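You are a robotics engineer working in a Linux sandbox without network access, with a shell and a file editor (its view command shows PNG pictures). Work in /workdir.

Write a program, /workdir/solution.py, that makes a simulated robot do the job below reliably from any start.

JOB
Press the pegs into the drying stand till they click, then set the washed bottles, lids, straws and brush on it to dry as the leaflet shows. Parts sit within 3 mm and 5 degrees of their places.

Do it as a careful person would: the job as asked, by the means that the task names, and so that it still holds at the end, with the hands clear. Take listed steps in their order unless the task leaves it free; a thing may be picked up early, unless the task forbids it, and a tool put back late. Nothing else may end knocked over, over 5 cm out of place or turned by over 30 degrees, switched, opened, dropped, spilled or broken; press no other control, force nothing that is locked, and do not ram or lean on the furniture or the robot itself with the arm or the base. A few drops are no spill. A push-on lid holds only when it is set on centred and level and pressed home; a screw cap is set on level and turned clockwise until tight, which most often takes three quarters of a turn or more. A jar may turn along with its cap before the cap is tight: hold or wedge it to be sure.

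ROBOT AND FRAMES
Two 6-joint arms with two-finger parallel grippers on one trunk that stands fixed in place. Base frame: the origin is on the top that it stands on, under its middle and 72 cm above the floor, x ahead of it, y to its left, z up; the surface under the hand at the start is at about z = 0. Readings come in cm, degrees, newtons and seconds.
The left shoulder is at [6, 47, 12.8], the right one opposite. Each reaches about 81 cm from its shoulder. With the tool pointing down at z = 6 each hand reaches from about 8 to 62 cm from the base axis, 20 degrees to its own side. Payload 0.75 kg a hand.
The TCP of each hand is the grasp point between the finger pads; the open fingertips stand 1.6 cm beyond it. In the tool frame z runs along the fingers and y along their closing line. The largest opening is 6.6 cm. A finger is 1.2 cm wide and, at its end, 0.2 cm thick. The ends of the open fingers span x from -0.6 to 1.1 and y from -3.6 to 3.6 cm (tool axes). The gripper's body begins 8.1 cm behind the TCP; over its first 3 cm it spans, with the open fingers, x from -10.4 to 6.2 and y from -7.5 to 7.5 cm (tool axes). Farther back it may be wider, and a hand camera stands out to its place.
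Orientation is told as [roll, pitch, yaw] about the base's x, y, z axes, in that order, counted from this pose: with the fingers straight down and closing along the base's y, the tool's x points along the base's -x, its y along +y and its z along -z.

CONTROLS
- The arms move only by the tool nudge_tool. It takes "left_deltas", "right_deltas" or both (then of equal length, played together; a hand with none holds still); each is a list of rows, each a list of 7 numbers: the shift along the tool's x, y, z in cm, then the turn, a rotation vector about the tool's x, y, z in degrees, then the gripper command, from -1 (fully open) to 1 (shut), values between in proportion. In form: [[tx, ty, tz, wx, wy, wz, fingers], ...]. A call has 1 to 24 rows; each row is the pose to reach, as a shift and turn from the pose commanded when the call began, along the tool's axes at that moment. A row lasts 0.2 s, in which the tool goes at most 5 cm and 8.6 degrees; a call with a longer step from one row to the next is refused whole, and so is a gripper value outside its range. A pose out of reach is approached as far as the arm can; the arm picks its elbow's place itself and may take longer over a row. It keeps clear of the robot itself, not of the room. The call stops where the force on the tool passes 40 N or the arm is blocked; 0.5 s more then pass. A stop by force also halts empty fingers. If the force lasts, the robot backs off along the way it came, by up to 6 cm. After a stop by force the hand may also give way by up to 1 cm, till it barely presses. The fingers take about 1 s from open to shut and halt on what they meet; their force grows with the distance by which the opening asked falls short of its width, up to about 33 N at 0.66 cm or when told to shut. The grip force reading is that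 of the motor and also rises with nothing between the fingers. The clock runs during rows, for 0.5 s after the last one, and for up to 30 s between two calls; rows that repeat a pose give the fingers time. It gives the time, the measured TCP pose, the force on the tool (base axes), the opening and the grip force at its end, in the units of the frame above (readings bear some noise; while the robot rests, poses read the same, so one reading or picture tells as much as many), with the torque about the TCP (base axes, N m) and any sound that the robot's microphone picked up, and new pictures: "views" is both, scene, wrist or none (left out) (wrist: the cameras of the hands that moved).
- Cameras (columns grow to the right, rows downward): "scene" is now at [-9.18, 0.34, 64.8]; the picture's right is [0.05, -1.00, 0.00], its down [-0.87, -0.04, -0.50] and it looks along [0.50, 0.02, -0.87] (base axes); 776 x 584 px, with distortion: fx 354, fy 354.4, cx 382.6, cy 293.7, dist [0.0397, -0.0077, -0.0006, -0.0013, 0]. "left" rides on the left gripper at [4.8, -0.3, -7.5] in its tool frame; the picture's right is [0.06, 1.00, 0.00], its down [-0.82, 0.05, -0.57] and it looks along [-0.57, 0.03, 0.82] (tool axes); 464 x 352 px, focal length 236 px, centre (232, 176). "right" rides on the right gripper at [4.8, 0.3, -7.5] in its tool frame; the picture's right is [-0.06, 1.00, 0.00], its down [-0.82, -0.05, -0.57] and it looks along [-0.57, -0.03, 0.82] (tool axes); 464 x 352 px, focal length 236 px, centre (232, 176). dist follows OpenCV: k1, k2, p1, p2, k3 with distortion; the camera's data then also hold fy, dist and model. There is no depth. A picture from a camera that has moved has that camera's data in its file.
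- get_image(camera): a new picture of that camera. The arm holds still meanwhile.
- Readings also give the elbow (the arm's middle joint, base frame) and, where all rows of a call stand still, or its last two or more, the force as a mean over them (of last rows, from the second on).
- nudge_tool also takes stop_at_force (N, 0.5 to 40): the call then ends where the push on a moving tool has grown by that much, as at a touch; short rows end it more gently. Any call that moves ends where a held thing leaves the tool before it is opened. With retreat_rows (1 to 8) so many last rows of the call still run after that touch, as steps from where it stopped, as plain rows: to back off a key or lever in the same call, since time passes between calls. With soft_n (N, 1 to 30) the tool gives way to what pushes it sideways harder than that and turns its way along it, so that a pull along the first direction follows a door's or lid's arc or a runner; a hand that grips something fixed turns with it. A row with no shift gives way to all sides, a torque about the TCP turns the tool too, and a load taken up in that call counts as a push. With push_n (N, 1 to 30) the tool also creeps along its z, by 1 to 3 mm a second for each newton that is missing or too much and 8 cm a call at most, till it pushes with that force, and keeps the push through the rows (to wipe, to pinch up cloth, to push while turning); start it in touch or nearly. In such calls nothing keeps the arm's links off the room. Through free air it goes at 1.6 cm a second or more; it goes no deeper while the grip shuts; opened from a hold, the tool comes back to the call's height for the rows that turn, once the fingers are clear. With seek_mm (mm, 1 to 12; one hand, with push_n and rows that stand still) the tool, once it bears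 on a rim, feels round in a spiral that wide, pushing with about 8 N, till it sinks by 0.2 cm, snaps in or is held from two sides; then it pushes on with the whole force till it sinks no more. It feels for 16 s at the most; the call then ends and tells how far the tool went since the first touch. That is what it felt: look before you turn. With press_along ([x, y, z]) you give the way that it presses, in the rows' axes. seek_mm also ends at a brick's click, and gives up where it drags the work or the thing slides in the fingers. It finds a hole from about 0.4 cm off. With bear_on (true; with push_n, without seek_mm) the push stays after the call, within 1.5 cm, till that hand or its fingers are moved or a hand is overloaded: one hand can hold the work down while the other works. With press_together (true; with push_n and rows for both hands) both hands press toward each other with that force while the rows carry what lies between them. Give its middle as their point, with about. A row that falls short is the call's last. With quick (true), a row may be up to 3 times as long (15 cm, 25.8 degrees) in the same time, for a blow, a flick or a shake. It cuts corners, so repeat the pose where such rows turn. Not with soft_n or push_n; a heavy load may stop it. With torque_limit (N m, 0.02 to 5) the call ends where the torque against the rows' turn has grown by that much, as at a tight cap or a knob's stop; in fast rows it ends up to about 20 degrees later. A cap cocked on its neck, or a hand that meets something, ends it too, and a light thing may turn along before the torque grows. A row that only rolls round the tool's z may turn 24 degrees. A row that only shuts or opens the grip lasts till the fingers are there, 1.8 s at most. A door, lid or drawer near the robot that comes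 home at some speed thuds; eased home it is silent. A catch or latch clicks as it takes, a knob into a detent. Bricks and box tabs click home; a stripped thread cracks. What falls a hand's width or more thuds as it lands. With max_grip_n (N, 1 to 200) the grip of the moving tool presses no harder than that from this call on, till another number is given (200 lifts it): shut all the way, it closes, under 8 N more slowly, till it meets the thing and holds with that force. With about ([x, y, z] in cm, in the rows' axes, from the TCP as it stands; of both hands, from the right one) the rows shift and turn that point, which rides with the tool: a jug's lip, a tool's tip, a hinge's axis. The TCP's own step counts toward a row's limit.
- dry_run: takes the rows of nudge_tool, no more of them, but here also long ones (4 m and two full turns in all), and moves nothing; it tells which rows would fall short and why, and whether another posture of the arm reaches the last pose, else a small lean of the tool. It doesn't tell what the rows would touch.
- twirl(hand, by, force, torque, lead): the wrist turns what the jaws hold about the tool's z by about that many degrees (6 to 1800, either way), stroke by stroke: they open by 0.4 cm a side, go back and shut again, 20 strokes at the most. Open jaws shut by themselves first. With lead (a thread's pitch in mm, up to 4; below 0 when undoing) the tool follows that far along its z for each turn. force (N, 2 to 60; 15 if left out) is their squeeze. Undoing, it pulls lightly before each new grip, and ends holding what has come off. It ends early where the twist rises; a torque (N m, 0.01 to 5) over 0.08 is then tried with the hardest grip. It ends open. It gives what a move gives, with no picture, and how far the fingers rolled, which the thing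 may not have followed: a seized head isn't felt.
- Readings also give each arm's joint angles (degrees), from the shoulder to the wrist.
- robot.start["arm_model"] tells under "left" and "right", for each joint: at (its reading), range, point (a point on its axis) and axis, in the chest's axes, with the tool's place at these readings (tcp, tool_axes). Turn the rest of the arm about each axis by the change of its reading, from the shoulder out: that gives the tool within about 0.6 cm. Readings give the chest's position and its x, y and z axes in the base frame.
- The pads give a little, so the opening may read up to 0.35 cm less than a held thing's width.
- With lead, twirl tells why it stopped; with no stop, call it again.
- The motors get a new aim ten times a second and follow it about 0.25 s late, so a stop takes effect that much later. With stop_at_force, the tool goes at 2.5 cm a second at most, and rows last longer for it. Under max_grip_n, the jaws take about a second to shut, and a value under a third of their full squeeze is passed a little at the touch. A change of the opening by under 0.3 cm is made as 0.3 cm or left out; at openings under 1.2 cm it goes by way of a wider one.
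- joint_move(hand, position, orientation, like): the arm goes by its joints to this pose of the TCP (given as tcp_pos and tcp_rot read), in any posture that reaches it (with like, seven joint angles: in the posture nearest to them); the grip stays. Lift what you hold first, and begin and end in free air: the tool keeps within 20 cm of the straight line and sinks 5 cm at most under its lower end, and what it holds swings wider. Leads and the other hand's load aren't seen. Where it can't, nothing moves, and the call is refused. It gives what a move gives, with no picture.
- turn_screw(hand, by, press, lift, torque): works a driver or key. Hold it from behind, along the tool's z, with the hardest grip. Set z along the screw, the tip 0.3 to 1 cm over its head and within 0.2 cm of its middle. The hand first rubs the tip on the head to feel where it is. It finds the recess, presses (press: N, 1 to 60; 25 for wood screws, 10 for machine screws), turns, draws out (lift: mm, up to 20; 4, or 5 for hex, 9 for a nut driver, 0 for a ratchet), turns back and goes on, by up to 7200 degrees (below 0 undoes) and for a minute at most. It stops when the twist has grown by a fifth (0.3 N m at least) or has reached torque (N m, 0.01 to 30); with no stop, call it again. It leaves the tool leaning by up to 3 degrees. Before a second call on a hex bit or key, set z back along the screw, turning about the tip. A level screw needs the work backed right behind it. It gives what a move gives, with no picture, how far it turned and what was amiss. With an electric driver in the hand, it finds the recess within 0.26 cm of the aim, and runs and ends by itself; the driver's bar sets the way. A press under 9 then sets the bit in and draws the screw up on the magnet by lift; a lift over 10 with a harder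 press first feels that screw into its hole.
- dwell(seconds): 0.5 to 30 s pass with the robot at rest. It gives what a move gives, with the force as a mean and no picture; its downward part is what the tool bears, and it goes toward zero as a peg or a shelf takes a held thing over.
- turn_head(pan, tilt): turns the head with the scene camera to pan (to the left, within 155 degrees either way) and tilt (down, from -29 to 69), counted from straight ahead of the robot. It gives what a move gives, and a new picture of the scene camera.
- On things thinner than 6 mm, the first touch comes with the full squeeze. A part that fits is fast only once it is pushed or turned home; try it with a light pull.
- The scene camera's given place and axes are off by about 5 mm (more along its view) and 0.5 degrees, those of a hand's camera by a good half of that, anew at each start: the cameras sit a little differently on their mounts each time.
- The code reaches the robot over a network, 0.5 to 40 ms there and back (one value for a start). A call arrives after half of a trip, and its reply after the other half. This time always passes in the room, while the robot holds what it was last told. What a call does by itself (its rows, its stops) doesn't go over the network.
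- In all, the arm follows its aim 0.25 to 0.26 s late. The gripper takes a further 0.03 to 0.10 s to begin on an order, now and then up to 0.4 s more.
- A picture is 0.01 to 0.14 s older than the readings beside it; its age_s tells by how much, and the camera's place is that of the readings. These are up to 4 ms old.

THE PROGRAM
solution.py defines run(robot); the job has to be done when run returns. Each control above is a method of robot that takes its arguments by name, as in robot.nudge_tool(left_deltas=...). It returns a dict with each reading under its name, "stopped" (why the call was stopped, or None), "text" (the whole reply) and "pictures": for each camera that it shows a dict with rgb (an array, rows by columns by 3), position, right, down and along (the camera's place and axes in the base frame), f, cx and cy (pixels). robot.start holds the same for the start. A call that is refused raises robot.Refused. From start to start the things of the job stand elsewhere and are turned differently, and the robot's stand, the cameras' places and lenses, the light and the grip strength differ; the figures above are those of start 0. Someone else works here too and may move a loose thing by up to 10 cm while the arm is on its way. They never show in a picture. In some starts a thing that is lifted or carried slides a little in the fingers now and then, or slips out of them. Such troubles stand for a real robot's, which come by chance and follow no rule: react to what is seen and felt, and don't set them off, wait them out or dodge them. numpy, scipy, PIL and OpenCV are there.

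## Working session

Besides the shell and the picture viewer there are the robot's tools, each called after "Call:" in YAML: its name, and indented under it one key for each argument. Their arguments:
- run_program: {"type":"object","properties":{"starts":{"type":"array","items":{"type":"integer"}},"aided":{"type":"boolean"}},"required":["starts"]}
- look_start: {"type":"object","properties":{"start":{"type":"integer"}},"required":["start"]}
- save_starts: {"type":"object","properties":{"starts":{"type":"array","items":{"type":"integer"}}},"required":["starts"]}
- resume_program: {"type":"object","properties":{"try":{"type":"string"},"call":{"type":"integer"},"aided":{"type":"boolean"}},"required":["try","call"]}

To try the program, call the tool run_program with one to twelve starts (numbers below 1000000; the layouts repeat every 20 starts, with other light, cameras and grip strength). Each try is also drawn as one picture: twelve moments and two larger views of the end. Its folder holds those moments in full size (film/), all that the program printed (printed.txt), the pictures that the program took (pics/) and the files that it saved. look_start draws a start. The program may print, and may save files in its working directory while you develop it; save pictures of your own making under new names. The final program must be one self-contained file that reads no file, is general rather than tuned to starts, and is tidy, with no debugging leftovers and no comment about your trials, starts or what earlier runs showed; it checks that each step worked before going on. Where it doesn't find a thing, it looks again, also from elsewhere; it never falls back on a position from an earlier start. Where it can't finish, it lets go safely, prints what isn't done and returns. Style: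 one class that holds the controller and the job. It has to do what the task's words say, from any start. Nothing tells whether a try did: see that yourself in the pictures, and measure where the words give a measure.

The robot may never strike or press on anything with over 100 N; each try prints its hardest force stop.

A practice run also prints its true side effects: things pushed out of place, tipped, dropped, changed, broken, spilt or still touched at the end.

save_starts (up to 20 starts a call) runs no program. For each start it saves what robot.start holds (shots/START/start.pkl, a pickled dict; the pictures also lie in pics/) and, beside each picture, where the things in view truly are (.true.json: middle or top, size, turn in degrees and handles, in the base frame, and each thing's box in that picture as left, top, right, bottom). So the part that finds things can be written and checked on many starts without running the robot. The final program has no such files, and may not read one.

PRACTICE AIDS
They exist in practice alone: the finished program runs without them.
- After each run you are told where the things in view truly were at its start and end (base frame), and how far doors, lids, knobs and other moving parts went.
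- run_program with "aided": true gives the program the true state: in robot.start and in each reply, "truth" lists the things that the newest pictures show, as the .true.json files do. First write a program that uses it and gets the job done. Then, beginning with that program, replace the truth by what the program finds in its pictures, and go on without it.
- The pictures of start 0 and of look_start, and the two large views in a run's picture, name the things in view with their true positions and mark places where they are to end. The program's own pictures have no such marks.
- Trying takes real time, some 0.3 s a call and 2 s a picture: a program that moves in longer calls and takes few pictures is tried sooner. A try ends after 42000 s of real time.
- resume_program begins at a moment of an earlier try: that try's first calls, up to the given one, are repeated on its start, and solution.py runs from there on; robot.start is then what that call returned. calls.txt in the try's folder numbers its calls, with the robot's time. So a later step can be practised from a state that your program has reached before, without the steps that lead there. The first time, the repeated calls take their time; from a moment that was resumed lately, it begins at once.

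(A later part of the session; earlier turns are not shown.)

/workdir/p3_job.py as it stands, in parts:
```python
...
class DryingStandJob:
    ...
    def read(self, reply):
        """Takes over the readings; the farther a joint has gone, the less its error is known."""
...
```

```bash
cd /workdir; ls runs/027_start400 runs/027_start400/film; ls runs/027_start400/pics | tail -5; cat runs/027_start4*/printed.txt; cat > final_score.py <<'E'
import sys,numpy as np
P={'T':[(x,4.3,7.05) for x in(-10.8,-2.4,6)],'M':[(x,-4.3,4.1) for x in(-10.8,-2.4,6)],'tb':[(-10.8,4.3,9.6)],'ob':[(-2.4,4.3,9.6)],'rb':[(6,4.3,9.6)],
'tl':[(-10.8,-4.3,7.1)],'ol':[(-2.4,-4.3,7.1)],'rl':[(6,-4.3,7.1)],'B':[(12.4,5.4,10.1)],'S':[(12.4,y,7.8) for y in(.8,-2.6,-6)]}
K='tb tl S ob ol S rb rl S B T T M T M'.split()
for l in open(sys.argv[1]):
    w=l.split();v=np.array(w[1:],float);c,yaw,pts=v[:2],v[2],v[3:].reshape(-1,3)
    best=None
    for d in np.arange(-.5,.51,.1):
        a=np.radians(yaw+d);R=np.array([[np.cos(a),-np.sin(a)],[np.sin(a),np.cos(a)]])
        e=[min(np.linalg.norm(np.r_[(p[:2]-c)@R,p[2]]-q) for q in P[k]) for k,p in zip(K,pts)]
        if best is None or sum(np.square(e))<sum(np.square(best)): best=e
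        if abs(d)<1e-6: e0=e
    print(w[0],'worst mm %.1f (%s); with the turn as printed %.1f'%(10*max(best),K[int(np.argmax(best))],10*max(e0)),len(pts))
E
cat > end027.txt <<'E'
400 24.0 2.7 -98 29.8 12.7 9.7 21.5 14.0 7.1 19.8 -9.2 7.8 28.6 4.5 9.7 20.1 5.7 7.1 23.1 -9.6 7.8 27.4 -3.9 9.6 19.0 -2.5 7.1 16.4 -8.7 7.8 27.7 -10.2 10.1 29.8 12.8 7.1 28.6 4.5 7.1 20.1 5.7 4.1 27.5 -3.8 7.0 19.0 -2.6 4.1
401 25.8 -0.3 -89 30.1 10.5 9.7 21.3 10.3 7.1 20.0 -12.9 7.8 30.1 2.2 9.7 21.5 1.9 7.1 23.5 -12.8 7.8 30.3 -6.3 9.6 21.7 -6.4 7.1 26.9 -12.7 7.8 31.5 -12.6 10.1 30.0 10.6 7.1 30.1 2.2 7.1 21.5 2.0 4.1 30.2 -6.2 7.0 21.7 -6.4 4.1
402 26.0 0.5 -97 31.7 10.6 9.7 23.0 11.6 7.1 18.7 -11.2 7.8 30.6 2.3 9.7 22.0 3.4 7.1 22.1 -11.6 7.8 29.6 -5.9 9.6 21.1 -5.1 7.1 25.5 -12.0 7.8 29.9 -12.5 10.1 31.6 10.7 7.1 30.6 2.4 7.1 22.1 3.3 4.1 29.6 -6.0 7.0 21.1 -5.0 4.2
403 23.7 -1.2 -83 26.7 9.9 9.6 18.0 9.0 7.1 19.4 -14.3 7.8 27.6 1.7 9.6 19.2 0.5 7.1 22.7 -13.9 7.8 28.8 -6.7 9.7 20.2 -7.8 7.1 26.1 -13.4 7.8 30.7 -12.9 10.1 26.6 10.0 7.0 27.7 1.7 7.0 19.2 0.6 4.1 28.8 -6.6 7.1 20.3 -7.8 4.1
404 25.6 -1.5 -88 29.6 9.4 9.6 21.0 9.1 7.1 20.0 -14.1 7.8 29.9 0.9 9.7 21.3 0.8 7.1 23.4 -14.0 7.8 30.1 -7.4 9.6 21.4 -7.6 7.1 26.8 -13.9 7.8 31.4 -13.7 10.1 29.6 9.4 7.0 29.8 1.0 7.1 21.2 0.8 4.1 30.1 -7.4 7.0 21.5 -7.6 4.1
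405 26.2 -0.1 -86 29.7 10.9 9.7 21.2 10.3 7.1 21.1 -13.0 7.8 30.3 2.5 9.7 21.7 2.0 7.1 24.5 -12.7 7.8 30.9 -5.8 9.6 22.3 -6.5 7.1 27.9 -12.5 7.8 32.5 -12.0 10.1 29.7 11.0 7.1 30.3 2.6 7.1 21.7 2.0 4.1 30.9 -5.8 7.0 22.4 -6.4 4.2
406 24.3 -0.4 -81 27.0 10.8 9.7 18.6 9.6 7.1 20.3 -13.6 7.8 28.2 2.6 9.7 19.8 1.3 7.1 23.6 -13.1 7.8 29.4 -5.7 9.7 20.8 -6.9 7.1 27.0 -12.6 7.8 31.6 -11.8 10.1 27.0 10.9 7.1 28.2 2.6 7.1 19.7 1.3 4.1 29.5 -5.7 7.1 21.0 -7.0 4.1
407 26.3 0.9 -94 31.3 11.3 9.6 22.8 12.0 7.1 22.9 -11.3 7.8 30.7 3.1 9.6 22.2 3.6 7.1 26.4 -11.5 7.8 30.4 -5.4 9.7 21.7 -4.8 7.1 19.5 -11.1 7.8 30.9 -11.8 10.1 31.3 11.4 7.0 30.8 3.1 7.0 22.2 3.6 4.1 30.2 -5.3 7.1 21.7 -4.8 4.1
408 25.3 0.2 -92 30.0 10.7 9.7 21.4 11.1 7.1 22.3 -12.2 7.8 29.8 2.3 9.7 21.3 2.7 7.1 25.7 -12.3 7.8 29.4 -6.0 9.6 20.8 -5.7 7.1 18.9 -12.0 7.8 30.4 -12.4 10.1 30.0 10.8 7.1 29.7 2.4 7.1 21.1 2.7 4.1 29.4 -6.0 7.0 20.8 -5.7 4.1
409 26.3 -1.0 -90 30.6 9.7 9.7 22.0 9.7 7.1 20.4 -13.5 7.8 30.6 1.4 9.7 22.0 1.3 7.1 23.8 -13.5 7.8 30.6 -7.1 9.7 22.1 -7.0 7.1 27.2 -13.4 7.8 31.8 -13.4 10.1 30.5 9.8 7.1 30.6 1.4 7.1 22.0 1.3 4.1 30.6 -7.0 7.1 22.0 -7.1 4.1
410 24.3 -0.1 -92 28.9 10.5 9.6 20.3 10.8 7.1 21.2 -12.4 7.8 28.7 2.2 9.7 20.1 2.4 7.1 24.7 -12.5 7.8 28.4 -6.1 9.6 19.7 -5.9 7.1 17.8 -12.3 7.8 29.2 -12.7 10.1 28.9 10.6 7.0 28.6 2.2 7.1 20.1 2.5 4.1 28.4 -6.2 7.0 19.8 -5.9 4.1
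411 26.1 -0.7 -96 31.6 9.6 9.6 22.9 10.4 7.1 18.9 -12.5 7.8 30.6 1.4 9.6 22.2 2.1 7.1 22.3 -12.8 7.8 29.8 -7.1 9.6 21.2 -6.2 7.1 25.7 -13.1 7.8 30.3 -13.6 10.1 31.5 9.6 7.0 30.6 1.3 7.0 22.1 2.1 4.1 29.8 -7.1 7.0 21.2 -6.3 4.1
E
python3 final_score.py end027.txt
```

```text
runs/027_start400:
calls.txt
film
film.png
pics
printed.txt
solution.py

runs/027_start400/film:
00_0s.png
01_767s.png
02_1007s.png
03_1109s.png
04_1184s.png
05_1240s.png
06_1311s.png
07_1349s.png
08_1380s.png
09_1407s.png
10_1452s.png
11_1478s.png
688_scene.png
690_right.json
690_right.png
690_scene.json
690_scene.png
Setback: the red lid is not seen where it should be
400 worst mm 2.6 (tl); with the turn as printed 2.6 15
401 worst mm 2.4 (tb); with the turn as printed 2.3 15
402 worst mm 2.7 (tb); with the turn as printed 2.4 15
403 worst mm 2.1 (tb); with the turn as printed 1.8 15
404 worst mm 1.8 (ob); with the turn as printed 2.0 15
405 worst mm 1.5 (ob); with the turn as printed 1.4 15
406 worst mm 1.7 (tl); with the turn as printed 2.4 15
407 worst mm 2.1 (rb); with the turn as printed 2.5 15
408 worst mm 2.2 (ol); with the turn as printed 2.2 15
409 worst mm 1.7 (tb); with the turn as printed 1.4 15
410 worst mm 1.5 (rb); with the turn as printed 1.5 15
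411 worst mm 1.5 (tb); with the turn as printed 1.6 15
```

View /workdir/runs/027_start404/film.png

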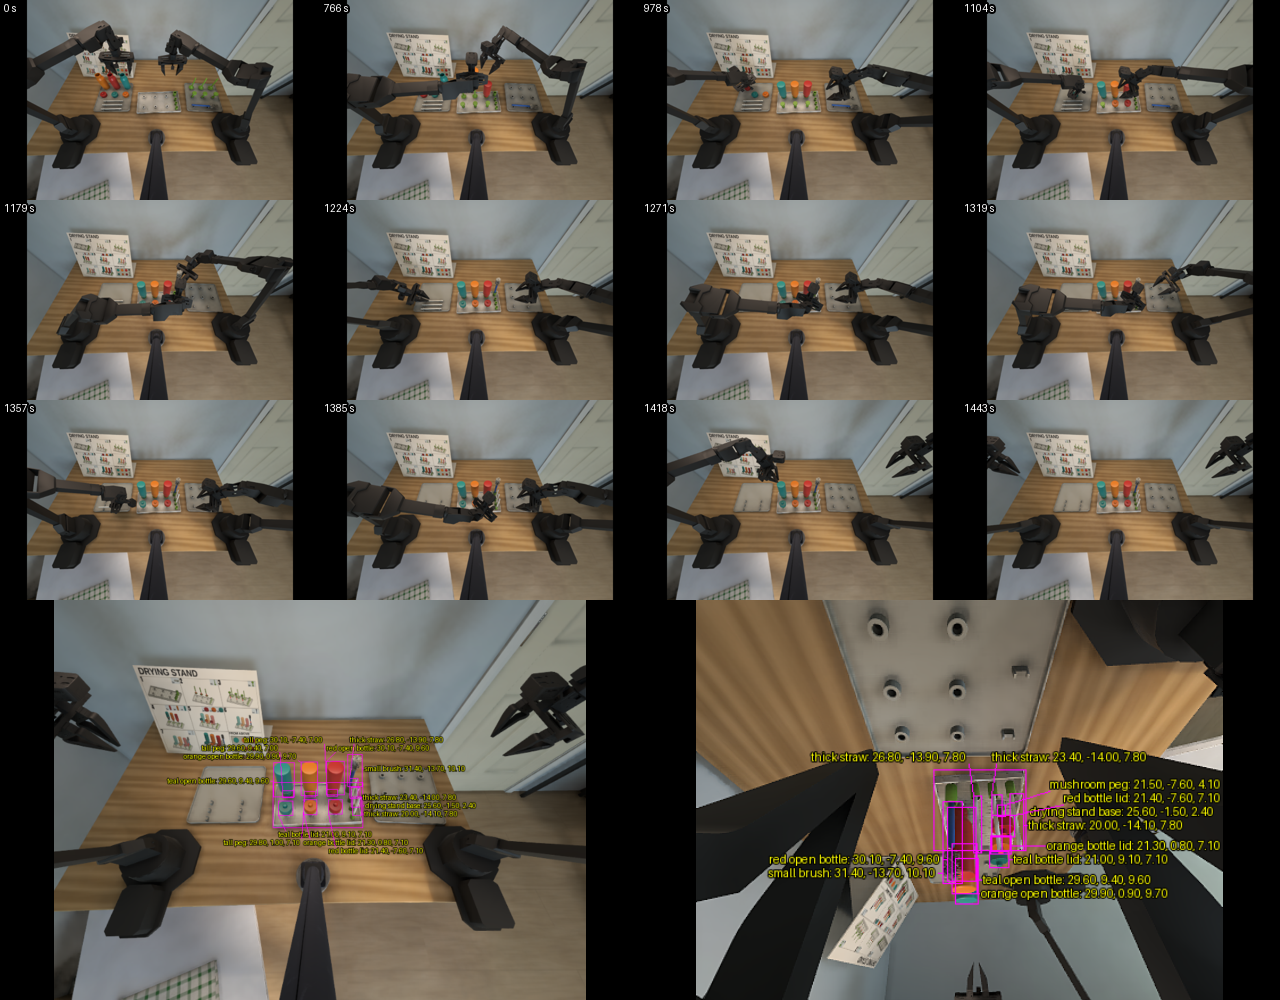

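```bash
cd /workdir; cat > bias.py <<'E'
import sys,numpy as np,collections
exec(open('final_score.py').read().split('for l in')[0])
E=collections.defaultdict(list)
for f in sys.argv[1:]:
  for l in open(f):
    w=l.split();v=np.array(w[1:],float);c,yaw,pts=v[:2],v[2],v[3:].reshape(-1,3)
    a=np.radians(yaw);R=np.array([[np.cos(a),-np.sin(a)],[np.sin(a),np.cos(a)]])
    for k,p in zip(K,pts):
        d=[np.r_[(p[:2]-c)@R,p[2]]-q for q in P[k]];i=np.argmin(np.linalg.norm(d,axis=1));E[k+str(i)].append(d[i]*10)
np.set_printoptions(precision=1,suppress=True)
for k in sorted(E): print(k,np.mean(E[k],0),np.std(E[k],0))
E
python3 bias.py end027.txt
```

```text
B0 [-0.1  0.6  0. ] [0.5 0.6 0. ]
M1 [0.2 0.2 0. ] [0.5 0.3 0. ]
M2 [0.3 0.5 0.2] [0.6 0.5 0.4]
S0 [0.2 0.7 0. ] [0.5 0.7 0. ]
S1 [0.4 0.5 0. ] [0.4 0.8 0. ]
S2 [0.5 0.4 0. ] [0.5 0.7 0. ]
T0 [0.  0.1 0.1] [0.3 0.7 0.5]
T1 [-0.1  0.   0.2] [0.5 0.3 0.4]
T2 [-0.1  0.3 -0.2] [0.4 0.4 0.5]
ob0 [0.1 0.1 0.7] [0.9 0.6 0.4]
ol0 [0.4 0.5 0. ] [0.6 0.7 0. ]
rb0 [0.2 0.3 0.3] [0.7 0.8 0.5]
rl0 [0.1 0.1 0. ] [0.9 0.9 0. ]
tb0 [0.8 0.5 0.6] [0.5 0.7 0.5]
tl0 [0.5 0.3 0. ] [0.6 1.1 0. ]
```

Call:
run_program:
  starts: [412,413,414,415,416,417,418,419,7303,51218,88006,642113]

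```text
start 412: the program ran to its end; ended at 1476 s after 691 calls; force stops 0; side effects: none; picture: runs/028_start412/film.png
truly, at the start (base frame, cm): drying stand base middle [25.7, 0.3, 2.4], turned -90.0 degrees; teal open bottle middle [39.2, 28.4, 7.4], turned 0.0 degrees; teal bottle lid middle [31.4, 36.5, 2.1], turned 0.0 degrees; thick straw middle [19.5, 36.5, 1.8], turned 0.0 degrees; orange open bottle middle [39.2, 44.8, 7.4], turned 0.0 degrees; orange bottle lid middle [31.4, 28.3, 2.1], turned 0.0 degrees; thick straw middle [22.7, 36.5, 1.8], turned 0.0 degrees; red open bottle middle [39.2, 36.6, 7.4], turned 0.0 degrees; red bottle lid middle [31.4, 44.7, 2.1], turned 0.0 degrees; thick straw middle [25.9, 36.5, 1.8], turned 0.0 degrees; small brush middle [19.5, -36.1, 2.5], turned 106.0 degrees; tall peg middle [33.0, -24.3, 6.6], turned 17.0 degrees; mushroom peg middle [24.9, -26.8, 3.7], turned 17.0 degrees; tall peg middle [35.2, -31.5, 6.6], turned 17.0 degrees; mushroom peg middle [27.0, -33.9, 3.7], turned 17.0 degrees; tall peg middle [37.4, -38.6, 6.6], turned 17.0 degrees
truly, at the end (base frame, cm): drying stand base middle [25.7, 0.1, 2.4], turned -90.0 degrees; teal open bottle middle [30.0, 11.0, 9.7], turned -63.0 degrees; teal bottle lid middle [21.4, 11.0, 7.1], turned -105.0 degrees; thick straw middle [19.7, -12.3, 7.8], turned -35.0 degrees; orange open bottle middle [30.0, 2.7, 9.6], turned -42.0 degrees; orange bottle lid middle [21.5, 2.6, 7.1], turned -88.0 degrees; thick straw middle [23.1, -12.3, 7.8], turned -18.0 degrees; red open bottle middle [30.0, -5.9, 9.6], turned 3.0 degrees; red bottle lid middle [21.5, -5.9, 7.1], turned -165.0 degrees; thick straw middle [26.5, -12.3,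 7.8], turned -16.0 degrees; small brush middle [31.1, -12.2, 10.1], turned 139.0 degrees; tall peg middle [29.9, 11.0, 7.1], turned 113.0 degrees; tall peg middle [30.0, 2.6, 7.0], turned 85.0 degrees; mushroom peg middle [21.4, 2.5, 4.1], turned 123.0 degrees; tall peg middle [30.0, -5.8, 7.0], turned -126.0 degrees; mushroom peg middle [21.4, -5.9, 4.1], turned 116.0 degrees

start 413: the program ran to its end; ended at 1590 s after 750 calls; force stops 0; side effects: none; picture: runs/028_start413/film.png
truly, at the start (base frame, cm): drying stand base middle [25.7, 0.0, 2.4], turned -78.0 degrees; teal open bottle middle [39.6, 23.3, 7.4], turned 0.0 degrees; teal bottle lid middle [31.8, 31.5, 2.1], turned 0.0 degrees; thick straw middle [19.9, 31.5, 1.8], turned 0.0 degrees; orange open bottle middle [39.6, 39.7, 7.4], turned 0.0 degrees; orange bottle lid middle [31.8, 23.3, 2.1], turned 0.0 degrees; thick straw middle [23.1, 31.5, 1.8], turned 0.0 degrees; red open bottle middle [39.6, 31.5, 7.4], turned 0.0 degrees; red bottle lid middle [31.8, 39.7, 2.1], turned 0.0 degrees; thick straw middle [26.3, 31.5, 1.8], turned 0.0 degrees; small brush middle [20.8, -36.5, 2.5], turned 92.0 degrees; tall peg middle [36.6, -28.2, 6.6], turned 3.0 degrees; mushroom peg middle [28.1, -28.7, 3.7], turned 3.0 degrees; tall peg middle [37.1, -35.7, 6.6], turned 3.0 degrees; mushroom peg middle [28.6, -36.2, 3.7], turned 3.0 degrees; tall peg middle [37.5, -43.2, 6.6], turned 3.0 degrees
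truly, at the end (base frame, cm): drying stand base middle [25.5, -0.3, 2.4], turned -78.0 degrees; teal open bottle middle [27.5, 11.1, 9.6], turned 19.0 degrees; teal bottle lid middle [19.0, 9.3, 7.1], turned -84.0 degrees; thick straw middle [22.3, -13.7, 7.8], turned 91.0 degrees; orange open bottle middle [29.1, 3.0, 9.7], turned 37.0 degrees; orange bottle lid middle [20.8, 1.2, 7.1], turned 71.0 degrees; thick straw middle [25.7, -13.0, 7.8], turned -14.0 degrees; red open bottle middle [31.1, -5.2, 9.7], turned 4.0 degrees; red bottle lid middle [22.7, -7.1, 7.1], turned -88.0 degrees; thick straw middle [28.9, -12.3, 7.8], turned -32.0 degrees; small brush middle [33.4, -11.2, 10.1], turned 165.0 degrees; tall peg middle [27.4, 11.2, 7.0], turned 106.0 degrees; tall peg middle [29.2, 3.0, 7.1], turned 93.0 degrees; mushroom peg middle [20.8, 1.1, 4.2], turned 119.0 degrees; tall peg middle [31.0, -5.3, 7.1], turned -146.0 degrees; mushroom peg middle [22.6, -7.1, 4.1], turned 115.0 degrees
Setback: the red lid is not seen where it should be

start 414: the program ran to its end; ended at 1470 s after 679 calls; force stops 0; side effects: none; picture: runs/028_start414/film.png
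truly, at the start (base frame, cm): drying stand base middle [24.7, 1.4, 2.4], turned -92.0 degrees; teal open bottle middle [39.2, 25.6, 7.4], turned -1.0 degrees; teal bottle lid middle [31.5, 33.9, 2.1], turned -1.0 degrees; thick straw middle [19.6, 34.1, 1.8], turned -1.0 degrees; orange open bottle middle [39.4, 42.0, 7.4], turned -1.0 degrees; orange bottle lid middle [31.4, 25.7, 2.1], turned -1.0 degrees; thick straw middle [22.8, 34.1, 1.8], turned -1.0 degrees; red open bottle middle [39.3, 33.8, 7.4], turned -1.0 degrees; red bottle lid middle [31.6, 42.1, 2.1], turned -1.0 degrees; thick straw middle [26.0, 34.0, 1.8], turned -1.0 degrees; small brush middle [20.3, -36.1, 2.5], turned 108.0 degrees; tall peg middle [33.4, -23.9, 6.6], turned 19.0 degrees; mushroom peg middle [25.3, -26.6, 3.7], turned 19.0 degrees; tall peg middle [35.8, -31.0, 6.6], turned 19.0 degrees; mushroom peg middle [27.7, -33.7, 3.7], turned 19.0 degrees; tall peg middle [38.2, -38.1, 6.6], turned 19.0 degrees
truly, at the end (base frame, cm): drying stand base middle [24.5, 1.1, 2.4], turned -92.0 degrees; teal open bottle middle [29.3, 11.6, 9.7], turned -85.0 degrees; teal bottle lid middle [20.7, 11.9, 7.1], turned -94.0 degrees; thick straw middle [18.2, -11.2, 7.8], turned -37.0 degrees; orange open bottle middle [28.9, 3.5, 9.7], turned 44.0 degrees; orange bottle lid middle [20.4, 3.5, 7.1], turned 85.0 degrees; thick straw middle [21.6, -11.3, 7.8], turned -34.0 degrees; red open bottle middle [28.7, -5.1, 9.7], turned -33.0 degrees; red bottle lid middle [20.1, -4.8, 7.1], turned -152.0 degrees; thick straw middle [24.9, -11.4, 7.8], turned -46.0 degrees; small brush middle [29.5, -11.5, 10.1], turned -97.0 degrees; tall peg middle [29.2, 11.7, 7.1], turned 110.0 degrees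; tall peg middle [28.9, 3.3, 7.1], turned 98.0 degrees; mushroom peg middle [20.3, 3.6, 4.1], turned 130.0 degrees; tall peg middle [28.7, -5.1, 7.1], turned -134.0 degrees; mushroom peg middle [20.1, -4.8, 4.2], turned 119.0 degrees

start 415: the program ran to its end; ended at 1494 s after 712 calls; force stops 0; side effects: none; picture: runs/028_start415/film.png
truly, at the start (base frame, cm): drying stand base middle [25.7, 1.1, 2.4], turned -92.0 degrees; teal open bottle middle [39.6, 23.3, 7.4], turned 0.0 degrees; teal bottle lid middle [31.8, 31.5, 2.1], turned 0.0 degrees; thick straw middle [19.9, 31.5, 1.8], turned 0.0 degrees; orange open bottle middle [39.6, 39.7, 7.4], turned 0.0 degrees; orange bottle lid middle [31.8, 23.3, 2.1], turned 0.0 degrees; thick straw middle [23.1, 31.5, 1.8], turned 0.0 degrees; red open bottle middle [39.6, 31.5, 7.4], turned 0.0 degrees; red bottle lid middle [31.8, 39.7, 2.1], turned 0.0 degrees; thick straw middle [26.3, 31.5, 1.8], turned 0.0 degrees; small brush middle [21.7, -33.2, 2.5], turned 90.0 degrees; tall peg middle [37.8, -25.4, 6.6], turned 2.0 degrees; mushroom peg middle [29.3, -25.6, 3.7], turned 2.0 degrees; tall peg middle [38.0, -32.9, 6.6], turned 2.0 degrees; mushroom peg middle [29.5, -33.1, 3.7], turned 2.0 degrees; tall peg middle [38.2, -40.4, 6.6], turned 2.0 degrees
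truly, at the end (base frame, cm): drying stand base middle [25.7, 1.0, 2.4], turned -92.0 degrees; teal open bottle middle [30.4, 11.7, 9.7], turned -17.0 degrees; teal bottle lid middle [21.7, 12.0, 7.1], turned -70.0 degrees; thick straw middle [19.3, -11.1, 7.8], turned -36.0 degrees; orange open bottle middle [29.9, 3.3, 9.7], turned 36.0 degrees; orange bottle lid middle [21.4, 3.6, 7.1], turned 89.0 degrees; thick straw middle [22.6, -11.3, 7.8], turned -29.0 degrees; red open bottle middle [29.8, -5.0, 9.6], turned -12.0 degrees; red bottle lid middle [21.0, -4.9, 7.1], turned -142.0 degrees; thick straw middle [26.0, -11.4, 7.8], turned -43.0 degrees; small brush middle [30.6, -11.5, 10.1], turned -129.0 degrees; tall peg middle [30.3, 11.7, 7.1], turned 132.0 degrees; tall peg middle [30.0, 3.3, 7.1], turned -172.0 degrees; mushroom peg middle [21.5, 3.6, 4.2], turned -94.0 degrees; tall peg middle [29.7, -5.1, 7.0], turned 28.0 degrees; mushroom peg middle [21.2, -4.8, 4.1], turned -116.0 degrees

start 416: the program ran to its end; ended at 1576 s after 736 calls; force stops 0; side effects: none; picture: runs/028_start416/film.png
truly, at the start (base frame, cm): drying stand base middle [24.1, 1.7, 2.4], turned -87.0 degrees; teal open bottle middle [39.5, 25.1, 7.4], turned -2.0 degrees; teal bottle lid middle [32.0, 33.6, 2.1], turned -2.0 degrees; thick straw middle [20.1, 34.1, 1.8], turned -2.0 degrees; orange open bottle middle [40.1, 41.5, 7.4], turned -2.0 degrees; orange bottle lid middle [31.7, 25.4, 2.1], turned -2.0 degrees; thick straw middle [23.3, 34.0, 1.8], turned -2.0 degrees; red open bottle middle [39.8, 33.3, 7.4], turned -2.0 degrees; red bottle lid middle [32.3, 41.8, 2.1], turned -2.0 degrees; thick straw middle [26.5, 33.8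, 1.8], turned -2.0 degrees; small brush middle [21.7, -34.1, 2.5], turned 91.0 degrees; tall peg middle [37.8, -26.2, 6.6], turned 2.0 degrees; mushroom peg middle [29.3, -26.5, 3.7], turned 2.0 degrees; tall peg middle [38.0, -33.7, 6.6], turned 2.0 degrees; mushroom peg middle [29.5, -34.0, 3.7], turned 2.0 degrees; tall peg middle [38.3, -41.2, 6.6], turned 2.0 degrees
truly, at the end (base frame, cm): drying stand base middle [24.0, 1.6, 2.4], turned -87.0 degrees; teal open bottle middle [27.8, 12.5, 9.7], turned -66.0 degrees; teal bottle lid middle [19.1, 12.1, 7.1], turned -93.0 degrees; thick straw middle [18.6, -11.0, 7.8], turned -5.0 degrees; orange open bottle middle [28.1, 4.1, 9.7], turned 40.0 degrees; orange bottle lid middle [19.5, 3.9, 7.1], turned -52.0 degrees; thick straw middle [22.0, -10.9, 7.8], turned -36.0 degrees; red open bottle middle [28.5, -4.2, 9.6], turned 135.0 degrees; red bottle lid middle [20.0, -4.5, 7.1], turned -138.0 degrees; thick straw middle [25.4, -10.7, 7.8], turned -46.0 degrees; small brush middle [30.0, -10.5, 10.1], turned 143.0 degrees; tall peg middle [27.7, 12.6, 7.1], turned 143.0 degrees; tall peg middle [28.1, 4.2, 7.1], turned 176.0 degrees; mushroom peg middle [19.6, 3.8, 4.1], turned -83.0 degrees; tall peg middle [28.5, -4.2, 7.0], turned 25.0 degrees; mushroom peg middle [20.0, -4.6, 4.1], turned -99.0 degrees
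Setback: the orange lid is not seen where it should be

start 417: the program ran to its end; ended at 1494 s after 704 calls; force stops 0; side effects: none; picture: runs/028_start417/film.png
truly, at the start (base frame, cm): drying stand base middle [25.1, 2.4, 2.4], turned -89.0 degrees; teal open bottle middle [39.7, 25.3, 7.4], turned 0.0 degrees; teal bottle lid middle [31.9, 33.5, 2.1], turned 0.0 degrees; thick straw middle [20.1, 33.6, 1.8], turned 0.0 degrees; orange open bottle middle [39.8, 41.7, 7.4], turned 0.0 degrees; orange bottle lid middle [31.9, 25.3, 2.1], turned 0.0 degrees; thick straw middle [23.3, 33.6, 1.8], turned 0.0 degrees; red open bottle middle [39.7, 33.5, 7.4], turned 0.0 degrees; red bottle lid middle [32.0, 41.7, 2.1], turned 0.0 degrees; thick straw middle [26.5, 33.6, 1.8], turned 0.0 degrees; small brush middle [21.5, -34.1, 2.5], turned 86.0 degrees; tall peg middle [38.1, -27.5, 6.6], turned -3.0 degrees; mushroom peg middle [29.6, -27.1, 3.7], turned -3.0 degrees; tall peg middle [37.7, -35.0, 6.6], turned -3.0 degrees; mushroom peg middle [29.2, -34.6, 3.7], turned -3.0 degrees; tall peg middle [37.4, -42.5, 6.6], turned -3.0 degrees
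truly, at the end (base frame, cm): drying stand base middle [24.9, 2.3, 2.4], turned -89.0 degrees; teal open bottle middle [29.1, 13.1, 9.6], turned -100.0 degrees; teal bottle lid middle [20.5, 13.0, 7.1], turned -73.0 degrees; thick straw middle [19.0, -10.2, 7.8], turned -31.0 degrees; orange open bottle middle [29.1, 4.8, 9.6], turned 48.0 degrees; orange bottle lid middle [20.7, 4.6, 7.1], turned 85.0 degrees; thick straw middle [22.5, -10.2, 7.8], turned -35.0 degrees; red open bottle middle [29.3, -3.7, 9.7], turned 137.0 degrees; red bottle lid middle [20.7, -3.8, 7.1], turned 62.0 degrees; thick straw middle [25.9, -10.1, 7.8], turned -33.0 degrees; small brush middle [30.5, -10.1, 10.1], turned 111.0 degrees; tall peg middle [29.1, 13.1, 7.0], turned 144.0 degrees; tall peg middle [29.2, 4.7, 7.0], turned -176.0 degrees; mushroom peg middle [20.6, 4.6, 4.1], turned -48.0 degrees; tall peg middle [29.3, -3.7, 7.1], turned 21.0 degrees; mushroom peg middle [20.7, -3.8, 4.1], turned -109.0 degrees
Setback: the red bottle has slipped in the right hand

start 418: the program ran to its end; ended at 1428 s after 671 calls; force stops 0; side effects: none; picture: runs/028_start418/film.png
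truly, at the start (base frame, cm): drying stand base middle [25.5, 2.6, 2.4], turned -90.0 degrees; teal open bottle middle [40.1, 25.4, 7.4], turned 3.0 degrees; teal bottle lid middle [31.9, 33.2, 2.1], turned 3.0 degrees; thick straw middle [20.0, 32.5, 1.8], turned 3.0 degrees; orange open bottle middle [39.2, 41.8, 7.4], turned 3.0 degrees; orange bottle lid middle [32.3, 25.0, 2.1], turned 3.0 degrees; thick straw middle [23.2, 32.7, 1.8], turned 3.0 degrees; red open bottle middle [39.6, 33.6, 7.4], turned 3.0 degrees; red bottle lid middle [31.4, 41.4, 2.1], turned 3.0 degrees; thick straw middle [26.4, 32.9, 1.8], turned 3.0 degrees; small brush middle [20.6, -31.5, 2.5], turned 86.0 degrees; tall peg middle [37.1, -24.9, 6.6], turned -2.0 degrees; mushroom peg middle [28.7, -24.5, 3.7], turned -2.0 degrees; tall peg middle [36.8, -32.4, 6.6], turned -2.0 degrees; mushroom peg middle [28.3, -32.0, 3.7], turned -2.0 degrees; tall peg middle [36.5, -39.9, 6.6], turned -2.0 degrees
truly, at the end (base frame, cm): drying stand base middle [25.3, 2.5, 2.4], turned -89.0 degrees; teal open bottle middle [29.5, 13.2, 9.6], turned -100.0 degrees; teal bottle lid middle [20.9, 13.2, 7.1], turned -76.0 degrees; thick straw middle [22.9, -10.0, 7.8], turned -34.0 degrees; orange open bottle middle [29.5, 4.9, 9.6], turned 36.0 degrees; orange bottle lid middle [21.1, 4.8, 7.1], turned 82.0 degrees; thick straw middle [26.3, -9.9, 7.8], turned 23.0 degrees; red open bottle middle [29.7, -3.4, 9.6], turned 29.0 degrees; red bottle lid middle [21.2, -3.6, 7.1], turned 77.0 degrees; thick straw middle [19.4, -10.0, 7.8], turned -35.0 degrees; small brush middle [30.9, -9.8, 10.1], turned 160.0 degrees; tall peg middle [29.5, 13.3, 7.0], turned 97.0 degrees; tall peg middle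 [29.6, 4.9, 7.0], turned 92.0 degrees; mushroom peg middle [21.0, 4.8, 4.2], turned 108.0 degrees; tall peg middle [29.7, -3.5, 7.0], turned 87.0 degrees; mushroom peg middle [21.1, -3.6, 4.1], turned 96.0 degrees

start 419: the program ran to its end; ended at 1433 s after 696 calls; force stops 0; side effects: none; picture: runs/028_start419/film.png
truly, at the start (base frame, cm): drying stand base middle [24.9, -0.1, 2.4], turned -81.0 degrees; teal open bottle middle [39.4, 23.2, 7.4], turned 0.0 degrees; teal bottle lid middle [31.6, 31.4, 2.1], turned 0.0 degrees; thick straw middle [19.7, 31.4, 1.8], turned 0.0 degrees; orange open bottle middle [39.3, 39.6, 7.4], turned 0.0 degrees; orange bottle lid middle [31.6, 23.2, 2.1], turned 0.0 degrees; thick straw middle [22.9, 31.4, 1.8], turned 0.0 degrees; red open bottle middle [39.4, 31.4, 7.4], turned 0.0 degrees; red bottle lid middle [31.5, 39.6, 2.1], turned 0.0 degrees; thick straw middle [26.1, 31.4, 1.8], turned 0.0 degrees; small brush middle [19.8, -34.8, 2.5], turned 94.0 degrees; tall peg middle [35.4, -26.1, 6.6], turned 5.0 degrees; mushroom peg middle [27.0, -26.8, 3.7], turned 5.0 degrees; tall peg middle [36.1, -33.5, 6.6], turned 5.0 degrees; mushroom peg middle [27.6, -34.3, 3.7], turned 5.0 degrees; tall peg middle [36.7, -41.0, 6.6], turned 5.0 degrees
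truly, at the end (base frame, cm): drying stand base middle [24.7, -0.3, 2.4], turned -81.0 degrees; teal open bottle middle [27.2, 11.1, 9.6], turned 35.0 degrees; teal bottle lid middle [18.8, 9.5, 7.1], turned -82.0 degrees; thick straw middle [20.9, -13.6, 7.8], turned -35.0 degrees; orange open bottle middle [28.6, 2.6, 9.7], turned 46.0 degrees; orange bottle lid middle [20.1, 1.3, 7.1], turned 90.0 degrees; thick straw middle [24.2, -13.0, 7.8], turned -11.0 degrees; red open bottle middle [30.0, -5.4, 9.6], turned -10.0 degrees; red bottle lid middle [21.5, -6.9, 7.1], turned -149.0 degrees; thick straw middle [27.6, -12.4, 7.8], turned -31.0 degrees; small brush middle [32.0, -11.6, 10.1], turned 135.0 degrees; tall peg middle [27.2, 11.1, 7.0], turned 147.0 degrees; tall peg middle [28.6, 2.7, 7.1], turned -166.0 degrees; mushroom peg middle [20.1, 1.4, 4.1], turned -46.0 degrees; tall peg middle [30.0, -5.5, 7.0], turned 21.0 degrees; mushroom peg middle [21.5, -6.9, 4.1], turned -109.0 degrees

start 7303: the program ran to its end; ended at 1432 s after 674 calls; force stops 0; side effects: none; picture: runs/028_start7303/film.png
truly, at the start (base frame, cm): drying stand base middle [23.9, -1.0, 2.4], turned -83.0 degrees; teal open bottle middle [39.4, 23.8, 7.4], turned 1.0 degrees; teal bottle lid middle [31.5, 31.9, 2.1], turned 1.0 degrees; thick straw middle [19.6, 31.8, 1.8], turned 1.0 degrees; orange open bottle middle [39.2, 40.2, 7.4], turned 1.0 degrees; orange bottle lid middle [31.6, 23.7, 2.1], turned 1.0 degrees; thick straw middle [22.8, 31.8, 1.8], turned 1.0 degrees; red open bottle middle [39.3, 32.0, 7.4], turned 1.0 degrees; red bottle lid middle [31.4, 40.1, 2.1], turned 1.0 degrees; thick straw middle [26.0, 31.9, 1.8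], turned 1.0 degrees; small brush middle [19.2, -38.4, 2.5], turned 103.0 degrees; tall peg middle [33.2, -27.3, 6.6], turned 14.0 degrees; mushroom peg middle [24.9, -29.4, 3.7], turned 14.0 degrees; tall peg middle [35.0, -34.5, 6.6], turned 14.0 degrees; mushroom peg middle [26.8, -36.6, 3.7], turned 14.0 degrees; tall peg middle [36.9, -41.8, 6.6], turned 14.0 degrees
truly, at the end (base frame, cm): drying stand base middle [23.9, -1.1, 2.4], turned -83.0 degrees; teal open bottle middle [26.8, 10.1, 9.6], turned -81.0 degrees; teal bottle lid middle [18.2, 9.0, 7.1], turned -87.0 degrees; thick straw middle [19.4, -14.2, 7.8], turned -28.0 degrees; orange open bottle middle [27.7, 1.8, 9.6], turned 51.0 degrees; orange bottle lid middle [19.3, 0.7, 7.1], turned 83.0 degrees; thick straw middle [22.9, -13.8, 7.8], turned -28.0 degrees; red open bottle middle [28.9, -6.5, 9.6], turned -29.0 degrees; red bottle lid middle [20.4, -7.6, 7.1], turned 88.0 degrees; thick straw middle [26.2, -13.4, 7.8], turned -34.0 degrees; small brush middle [30.8, -12.8, 10.1], turned 161.0 degrees; tall peg middle [26.8, 10.1, 7.0], turned 107.0 degrees; tall peg middle [27.8, 1.8, 7.0], turned -158.0 degrees; mushroom peg middle [19.3, 0.7, 4.2], turned 132.0 degrees; tall peg middle [28.9, -6.5, 7.0], turned -138.0 degrees; mushroom peg middle [20.3, -7.6, 4.1], turned 136.0 degrees

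start 51218: the program ran to its end; ended at 1389 s after 649 calls; force stops 0; side effects: none; picture: runs/028_start51218/film.png
truly, at the start (base frame, cm): drying stand base middle [25.5, 2.6, 2.4], turned -90.0 degrees; teal open bottle middle [40.1, 25.4, 7.4], turned 3.0 degrees; teal bottle lid middle [31.9, 33.2, 2.1], turned 3.0 degrees; thick straw middle [20.0, 32.5, 1.8], turned 3.0 degrees; orange open bottle middle [39.2, 41.8, 7.4], turned 3.0 degrees; orange bottle lid middle [32.3, 25.0, 2.1], turned 3.0 degrees; thick straw middle [23.2, 32.7, 1.8], turned 3.0 degrees; red open bottle middle [39.6, 33.6, 7.4], turned 3.0 degrees; red bottle lid middle [31.4, 41.4, 2.1], turned 3.0 degrees; thick straw middle [26.4, 32.9, 1.8], turned 3.0 degrees; small brush middle [20.6, -31.5, 2.5], turned 86.0 degrees; tall peg middle [37.1, -24.9, 6.6], turned -2.0 degrees; mushroom peg middle [28.7, -24.5, 3.7], turned -2.0 degrees; tall peg middle [36.8, -32.4, 6.6], turned -2.0 degrees; mushroom peg middle [28.3, -32.0, 3.7], turned -2.0 degrees; tall peg middle [36.5, -39.9, 6.6], turned -2.0 degrees
truly, at the end (base frame, cm): drying stand base middle [25.4, 2.5, 2.4], turned -90.0 degrees; teal open bottle middle [29.8, 13.4, 9.6], turned -99.0 degrees; teal bottle lid middle [21.1, 13.2, 7.1], turned -70.0 degrees; thick straw middle [22.9, -9.9, 7.8], turned -27.0 degrees; orange open bottle middle [29.6, 4.9, 9.6], turned 36.0 degrees; orange bottle lid middle [21.1, 4.9, 7.1], turned 94.0 degrees; thick straw middle [26.3, -9.9, 7.8], turned -12.0 degrees; red open bottle middle [29.7, -3.4, 9.6], turned -12.0 degrees; red bottle lid middle [21.1, -3.5, 7.1], turned -138.0 degrees; thick straw middle [19.5, -10.0, 7.8], turned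 -60.0 degrees; small brush middle [30.9, -9.9, 10.1], turned 165.0 degrees; tall peg middle [29.7, 13.3, 7.0], turned 134.0 degrees; tall peg middle [29.7, 4.9, 7.0], turned -179.0 degrees; mushroom peg middle [21.1, 4.9, 4.1], turned 97.0 degrees; tall peg middle [29.7, -3.5, 7.0], turned -151.0 degrees; mushroom peg middle [21.1, -3.5, 4.1], turned 104.0 degrees

start 88006: the program ran to its end; ended at 1509 s after 710 calls; force stops 0; side effects: none; picture: runs/028_start88006/film.png
truly, at the start (base frame, cm): drying stand base middle [24.4, -0.3, 2.4], turned -81.0 degrees; teal open bottle middle [39.6, 23.3, 7.4], turned 0.0 degrees; teal bottle lid middle [31.8, 31.5, 2.1], turned 0.0 degrees; thick straw middle [19.9, 31.5, 1.8], turned 0.0 degrees; orange open bottle middle [39.6, 39.7, 7.4], turned 0.0 degrees; orange bottle lid middle [31.8, 23.3, 2.1], turned 0.0 degrees; thick straw middle [23.1, 31.5, 1.8], turned 0.0 degrees; red open bottle middle [39.6, 31.5, 7.4], turned 0.0 degrees; red bottle lid middle [31.8, 39.7, 2.1], turned 0.0 degrees; thick straw middle [26.3, 31.5, 1.8], turned 0.0 degrees; small brush middle [22.2, -30.8, 2.5], turned 88.0 degrees; tall peg middle [38.6, -23.7, 6.6], turned -1.0 degrees; mushroom peg middle [30.1, -23.6, 3.7], turned -1.0 degrees; tall peg middle [38.5, -31.2, 6.6], turned -1.0 degrees; mushroom peg middle [30.0, -31.1, 3.7], turned -1.0 degrees; tall peg middle [38.4, -38.7, 6.6], turned -1.0 degrees
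truly, at the end (base frame, cm): drying stand base middle [24.3, -0.4, 2.4], turned -81.0 degrees; teal open bottle middle [27.0, 10.9, 9.6], turned -83.0 degrees; teal bottle lid middle [18.4, 9.6, 7.1], turned -88.0 degrees; thick straw middle [20.3, -13.6, 7.8], turned -32.0 degrees; orange open bottle middle [28.2, 2.5, 9.7], turned 51.0 degrees; orange bottle lid middle [19.7, 1.2, 7.1], turned 81.0 degrees; thick straw middle [23.6, -13.1, 7.8], turned -13.0 degrees; red open bottle middle [29.5, -5.6, 9.6], turned -18.0 degrees; red bottle lid middle [21.0, -7.0, 7.1], turned -138.0 degrees; thick straw middle [27.0, -12.6, 7.8], turned -40.0 degrees; small brush middle [31.4, -11.8, 10.1], turned -133.0 degrees; tall peg middle [26.9, 10.9, 7.0], turned 139.0 degrees; tall peg middle [28.2, 2.6, 7.1], turned 177.0 degrees; mushroom peg middle [19.7, 1.3, 4.1], turned -86.0 degrees; tall peg middle [29.5, -5.7, 7.0], turned 23.0 degrees; mushroom peg middle [21.0, -7.0, 4.1], turned -122.0 degrees

start 642113: the program ran to its end; ended at 1536 s after 718 calls; force stops 0; side effects: none; picture: runs/028_start642113/film.png
truly, at the start (base frame, cm): drying stand base middle [25.7, 0.0, 2.4], turned -78.0 degrees; teal open bottle middle [39.6, 23.3, 7.4], turned 0.0 degrees; teal bottle lid middle [31.8, 31.5, 2.1], turned 0.0 degrees; thick straw middle [19.9, 31.5, 1.8], turned 0.0 degrees; orange open bottle middle [39.6, 39.7, 7.4], turned 0.0 degrees; orange bottle lid middle [31.8, 23.3, 2.1], turned 0.0 degrees; thick straw middle [23.1, 31.5, 1.8], turned 0.0 degrees; red open bottle middle [39.6, 31.5, 7.4], turned 0.0 degrees; red bottle lid middle [31.8, 39.7, 2.1], turned 0.0 degrees; thick straw middle [26.3, 31.5,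 1.8], turned 0.0 degrees; small brush middle [20.8, -36.5, 2.5], turned 92.0 degrees; tall peg middle [36.6, -28.2, 6.6], turned 3.0 degrees; mushroom peg middle [28.1, -28.7, 3.7], turned 3.0 degrees; tall peg middle [37.1, -35.7, 6.6], turned 3.0 degrees; mushroom peg middle [28.6, -36.2, 3.7], turned 3.0 degrees; tall peg middle [37.5, -43.2, 6.6], turned 3.0 degrees
truly, at the end (base frame, cm): drying stand base middle [25.6, 0.0, 2.4], turned -79.0 degrees; teal open bottle middle [27.8, 11.4, 9.7], turned 21.0 degrees; teal bottle lid middle [19.3, 9.7, 7.1], turned -87.0 degrees; thick straw middle [22.2, -13.3, 7.8], turned -32.0 degrees; orange open bottle middle [29.5, 3.3, 9.7], turned 20.0 degrees; orange bottle lid middle [20.9, 1.5, 7.1], turned 82.0 degrees; thick straw middle [25.6, -12.6, 7.8], turned 116.0 degrees; red open bottle middle [31.0, -4.9, 9.7], turned 4.0 degrees; red bottle lid middle [22.6, -6.7, 7.1], turned -123.0 degrees; thick straw middle [28.9, -11.9, 7.8], turned -39.0 degrees; small brush middle [33.4, -11.0, 10.1], turned 137.0 degrees; tall peg middle [27.7, 11.5, 7.1], turned 104.0 degrees; tall peg middle [29.4, 3.2, 7.1], turned -175.0 degrees; mushroom peg middle [21.0, 1.5, 4.1], turned 120.0 degrees; tall peg middle [31.0, -5.0, 7.1], turned -157.0 degrees; mushroom peg middle [22.6, -6.7, 4.1], turned 107.0 degrees
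```

```bash
cd /workdir; cat > end028.txt <<'E'
412 25.7 0.1 -90 30.0 11.0 9.7 21.4 11.0 7.1 19.7 -12.3 7.8 30.0 2.7 9.6 21.5 2.6 7.1 23.1 -12.3 7.8 30.0 -5.9 9.6 21.5 -5.9 7.1 26.5 -12.3 7.8 31.1 -12.2 10.1 29.9 11.0 7.1 30.0 2.6 7.0 21.4 2.5 4.1 30.0 -5.8 7.0 21.4 -5.9 4.1
413 25.5 -0.3 -78 27.5 11.1 9.6 19.0 9.3 7.1 22.3 -13.7 7.8 29.1 3.0 9.7 20.8 1.2 7.1 25.7 -13.0 7.8 31.1 -5.2 9.7 22.7 -7.1 7.1 28.9 -12.3 7.8 33.4 -11.2 10.1 27.4 11.2 7.0 29.2 3.0 7.1 20.8 1.1 4.2 31.0 -5.3 7.1 22.6 -7.1 4.1
414 24.5 1.1 -92 29.3 11.6 9.7 20.7 11.9 7.1 18.2 -11.2 7.8 28.9 3.5 9.7 20.4 3.5 7.1 21.6 -11.3 7.8 28.7 -5.1 9.7 20.1 -4.8 7.1 24.9 -11.4 7.8 29.5 -11.5 10.1 29.2 11.7 7.1 28.9 3.3 7.1 20.3 3.6 4.1 28.7 -5.1 7.1 20.1 -4.8 4.2
415 25.7 1.0 -92 30.4 11.7 9.7 21.7 12.0 7.1 19.3 -11.1 7.8 29.9 3.3 9.7 21.4 3.6 7.1 22.6 -11.3 7.8 29.8 -5.0 9.6 21.0 -4.9 7.1 26.0 -11.4 7.8 30.6 -11.5 10.1 30.3 11.7 7.1 30.0 3.3 7.1 21.5 3.6 4.2 29.7 -5.1 7.0 21.2 -4.8 4.1
416 24.0 1.6 -87 27.8 12.5 9.7 19.1 12.1 7.1 18.6 -11.0 7.8 28.1 4.1 9.7 19.5 3.9 7.1 22.0 -10.9 7.8 28.5 -4.2 9.6 20.0 -4.5 7.1 25.4 -10.7 7.8 30.0 -10.5 10.1 27.7 12.6 7.1 28.1 4.2 7.1 19.6 3.8 4.1 28.5 -4.2 7.0 20.0 -4.6 4.1
417 24.9 2.3 -89 29.1 13.1 9.6 20.5 13.0 7.1 19.0 -10.2 7.8 29.1 4.8 9.6 20.7 4.6 7.1 22.5 -10.2 7.8 29.3 -3.7 9.7 20.7 -3.8 7.1 25.9 -10.1 7.8 30.5 -10.1 10.1 29.1 13.1 7.0 29.2 4.7 7.0 20.6 4.6 4.1 29.3 -3.7 7.1 20.7 -3.8 4.1
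418 25.3 2.5 -89 29.5 13.2 9.6 20.9 13.2 7.1 22.9 -10.0 7.8 29.5 4.9 9.6 21.1 4.8 7.1 26.3 -9.9 7.8 29.7 -3.4 9.6 21.2 -3.6 7.1 19.4 -10.0 7.8 30.9 -9.8 10.1 29.5 13.3 7.0 29.6 4.9 7.0 21.0 4.8 4.2 29.7 -3.5 7.0 21.1 -3.6 4.1
419 24.7 -0.3 -81 27.2 11.1 9.6 18.8 9.5 7.1 20.9 -13.6 7.8 28.6 2.6 9.7 20.1 1.3 7.1 24.2 -13.0 7.8 30.0 -5.4 9.6 21.5 -6.9 7.1 27.6 -12.4 7.8 32.0 -11.6 10.1 27.2 11.1 7.0 28.6 2.7 7.1 20.1 1.4 4.1 30.0 -5.5 7.0 21.5 -6.9 4.1
7303 23.9 -1.1 -83 26.8 10.1 9.6 18.2 9.0 7.1 19.4 -14.2 7.8 27.7 1.8 9.6 19.3 0.7 7.1 22.9 -13.8 7.8 28.9 -6.5 9.6 20.4 -7.6 7.1 26.2 -13.4 7.8 30.8 -12.8 10.1 26.8 10.1 7.0 27.8 1.8 7.0 19.3 0.7 4.2 28.9 -6.5 7.0 20.3 -7.6 4.1
51218 25.4 2.5 -90 29.8 13.4 9.6 21.1 13.2 7.1 22.9 -9.9 7.8 29.6 4.9 9.6 21.1 4.9 7.1 26.3 -9.9 7.8 29.7 -3.4 9.6 21.1 -3.5 7.1 19.5 -10.0 7.8 30.9 -9.9 10.1 29.7 13.3 7.0 29.7 4.9 7.0 21.1 4.9 4.1 29.7 -3.5 7.0 21.1 -3.5 4.1
88006 24.3 -0.4 -81 27.0 10.9 9.6 18.4 9.6 7.1 20.3 -13.6 7.8 28.2 2.5 9.7 19.7 1.2 7.1 23.6 -13.1 7.8 29.5 -5.6 9.6 21.0 -7.0 7.1 27.0 -12.6 7.8 31.4 -11.8 10.1 26.9 10.9 7.0 28.2 2.6 7.1 19.7 1.3 4.1 29.5 -5.7 7.0 21.0 -7.0 4.1
642113 25.6 0.0 -79 27.8 11.4 9.7 19.3 9.7 7.1 22.2 -13.3 7.8 29.5 3.3 9.7 20.9 1.5 7.1 25.6 -12.6 7.8 31.0 -4.9 9.7 22.6 -6.7 7.1 28.9 -11.9 7.8 33.4 -11.0 10.1 27.7 11.5 7.1 29.4 3.2 7.1 21.0 1.5 4.1 31.0 -5.0 7.1 22.6 -6.7 4.1
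E
python3 final_score.py end028.txt; cmp job.py solution.py && echo same; grep -n "open(\|import \|pickle\|start0\|truth" solution.py
python3 - <<'E'
import glob,json,cv2,numpy as np,re
for r in ('027_start404','028_start413','028_start416','028_start417'):
    L=open(f'runs/{r}/calls.txt').read().split('\n')
    print(r,[l for l in L if 'dwell' in l], len(glob.glob(f'runs/{r}/pics/*_scene.png')))
ims=[]
for d in sorted(glob.glob('runs/02[78]_start*')):
    f=sorted(glob.glob(d+'/film/11_*.png'))[0];im=cv2.imread(f);h,w=im.shape[:2]
    c=cv2.resize(im[int(h*.32):int(h*.64),int(w*.33):int(w*.68)],(300,206));cv2.putText(c,d.split('start')[1],(4,18),0,.6,(255,255,255),2);ims.append(c)
cv2.imwrite('v/a.png',np.vstack([np.hstack(ims[i:i+6]) for i in range(0,24,6)]))
E
```

```text
412 worst mm 1.9 (ob); with the turn as printed 2.0 15
413 worst mm 1.5 (rb); with the turn as printed 1.9 15
414 worst mm 2.5 (tb); with the turn as printed 2.2 15
415 worst mm 2.1 (ob); with the turn as printed 2.1 15
416 worst mm 1.6 (ob); with the turn as printed 1.7 15
417 worst mm 1.4 (ol); with the turn as printed 1.4 15
418 worst mm 1.7 (tb); with the turn as printed 1.9 15
419 worst mm 2.1 (ob); with the turn as printed 2.2 15
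7303 worst mm 1.7 (ob); with the turn as printed 1.8 15
51218 worst mm 1.6 (tb); with the turn as printed 1.4 15
88006 worst mm 1.6 (ob); with the turn as printed 1.8 15
642113 worst mm 2.1 (ob); with the turn as printed 2.1 15
same
7:from contextlib import suppress
8:from types import SimpleNamespace as Record
10:import cv2
11:import numpy as np
027_start404 [] 188
028_start413 [] 203
028_start416 [] 194
028_start417 ['294 612.0 s dwell'] 196
```

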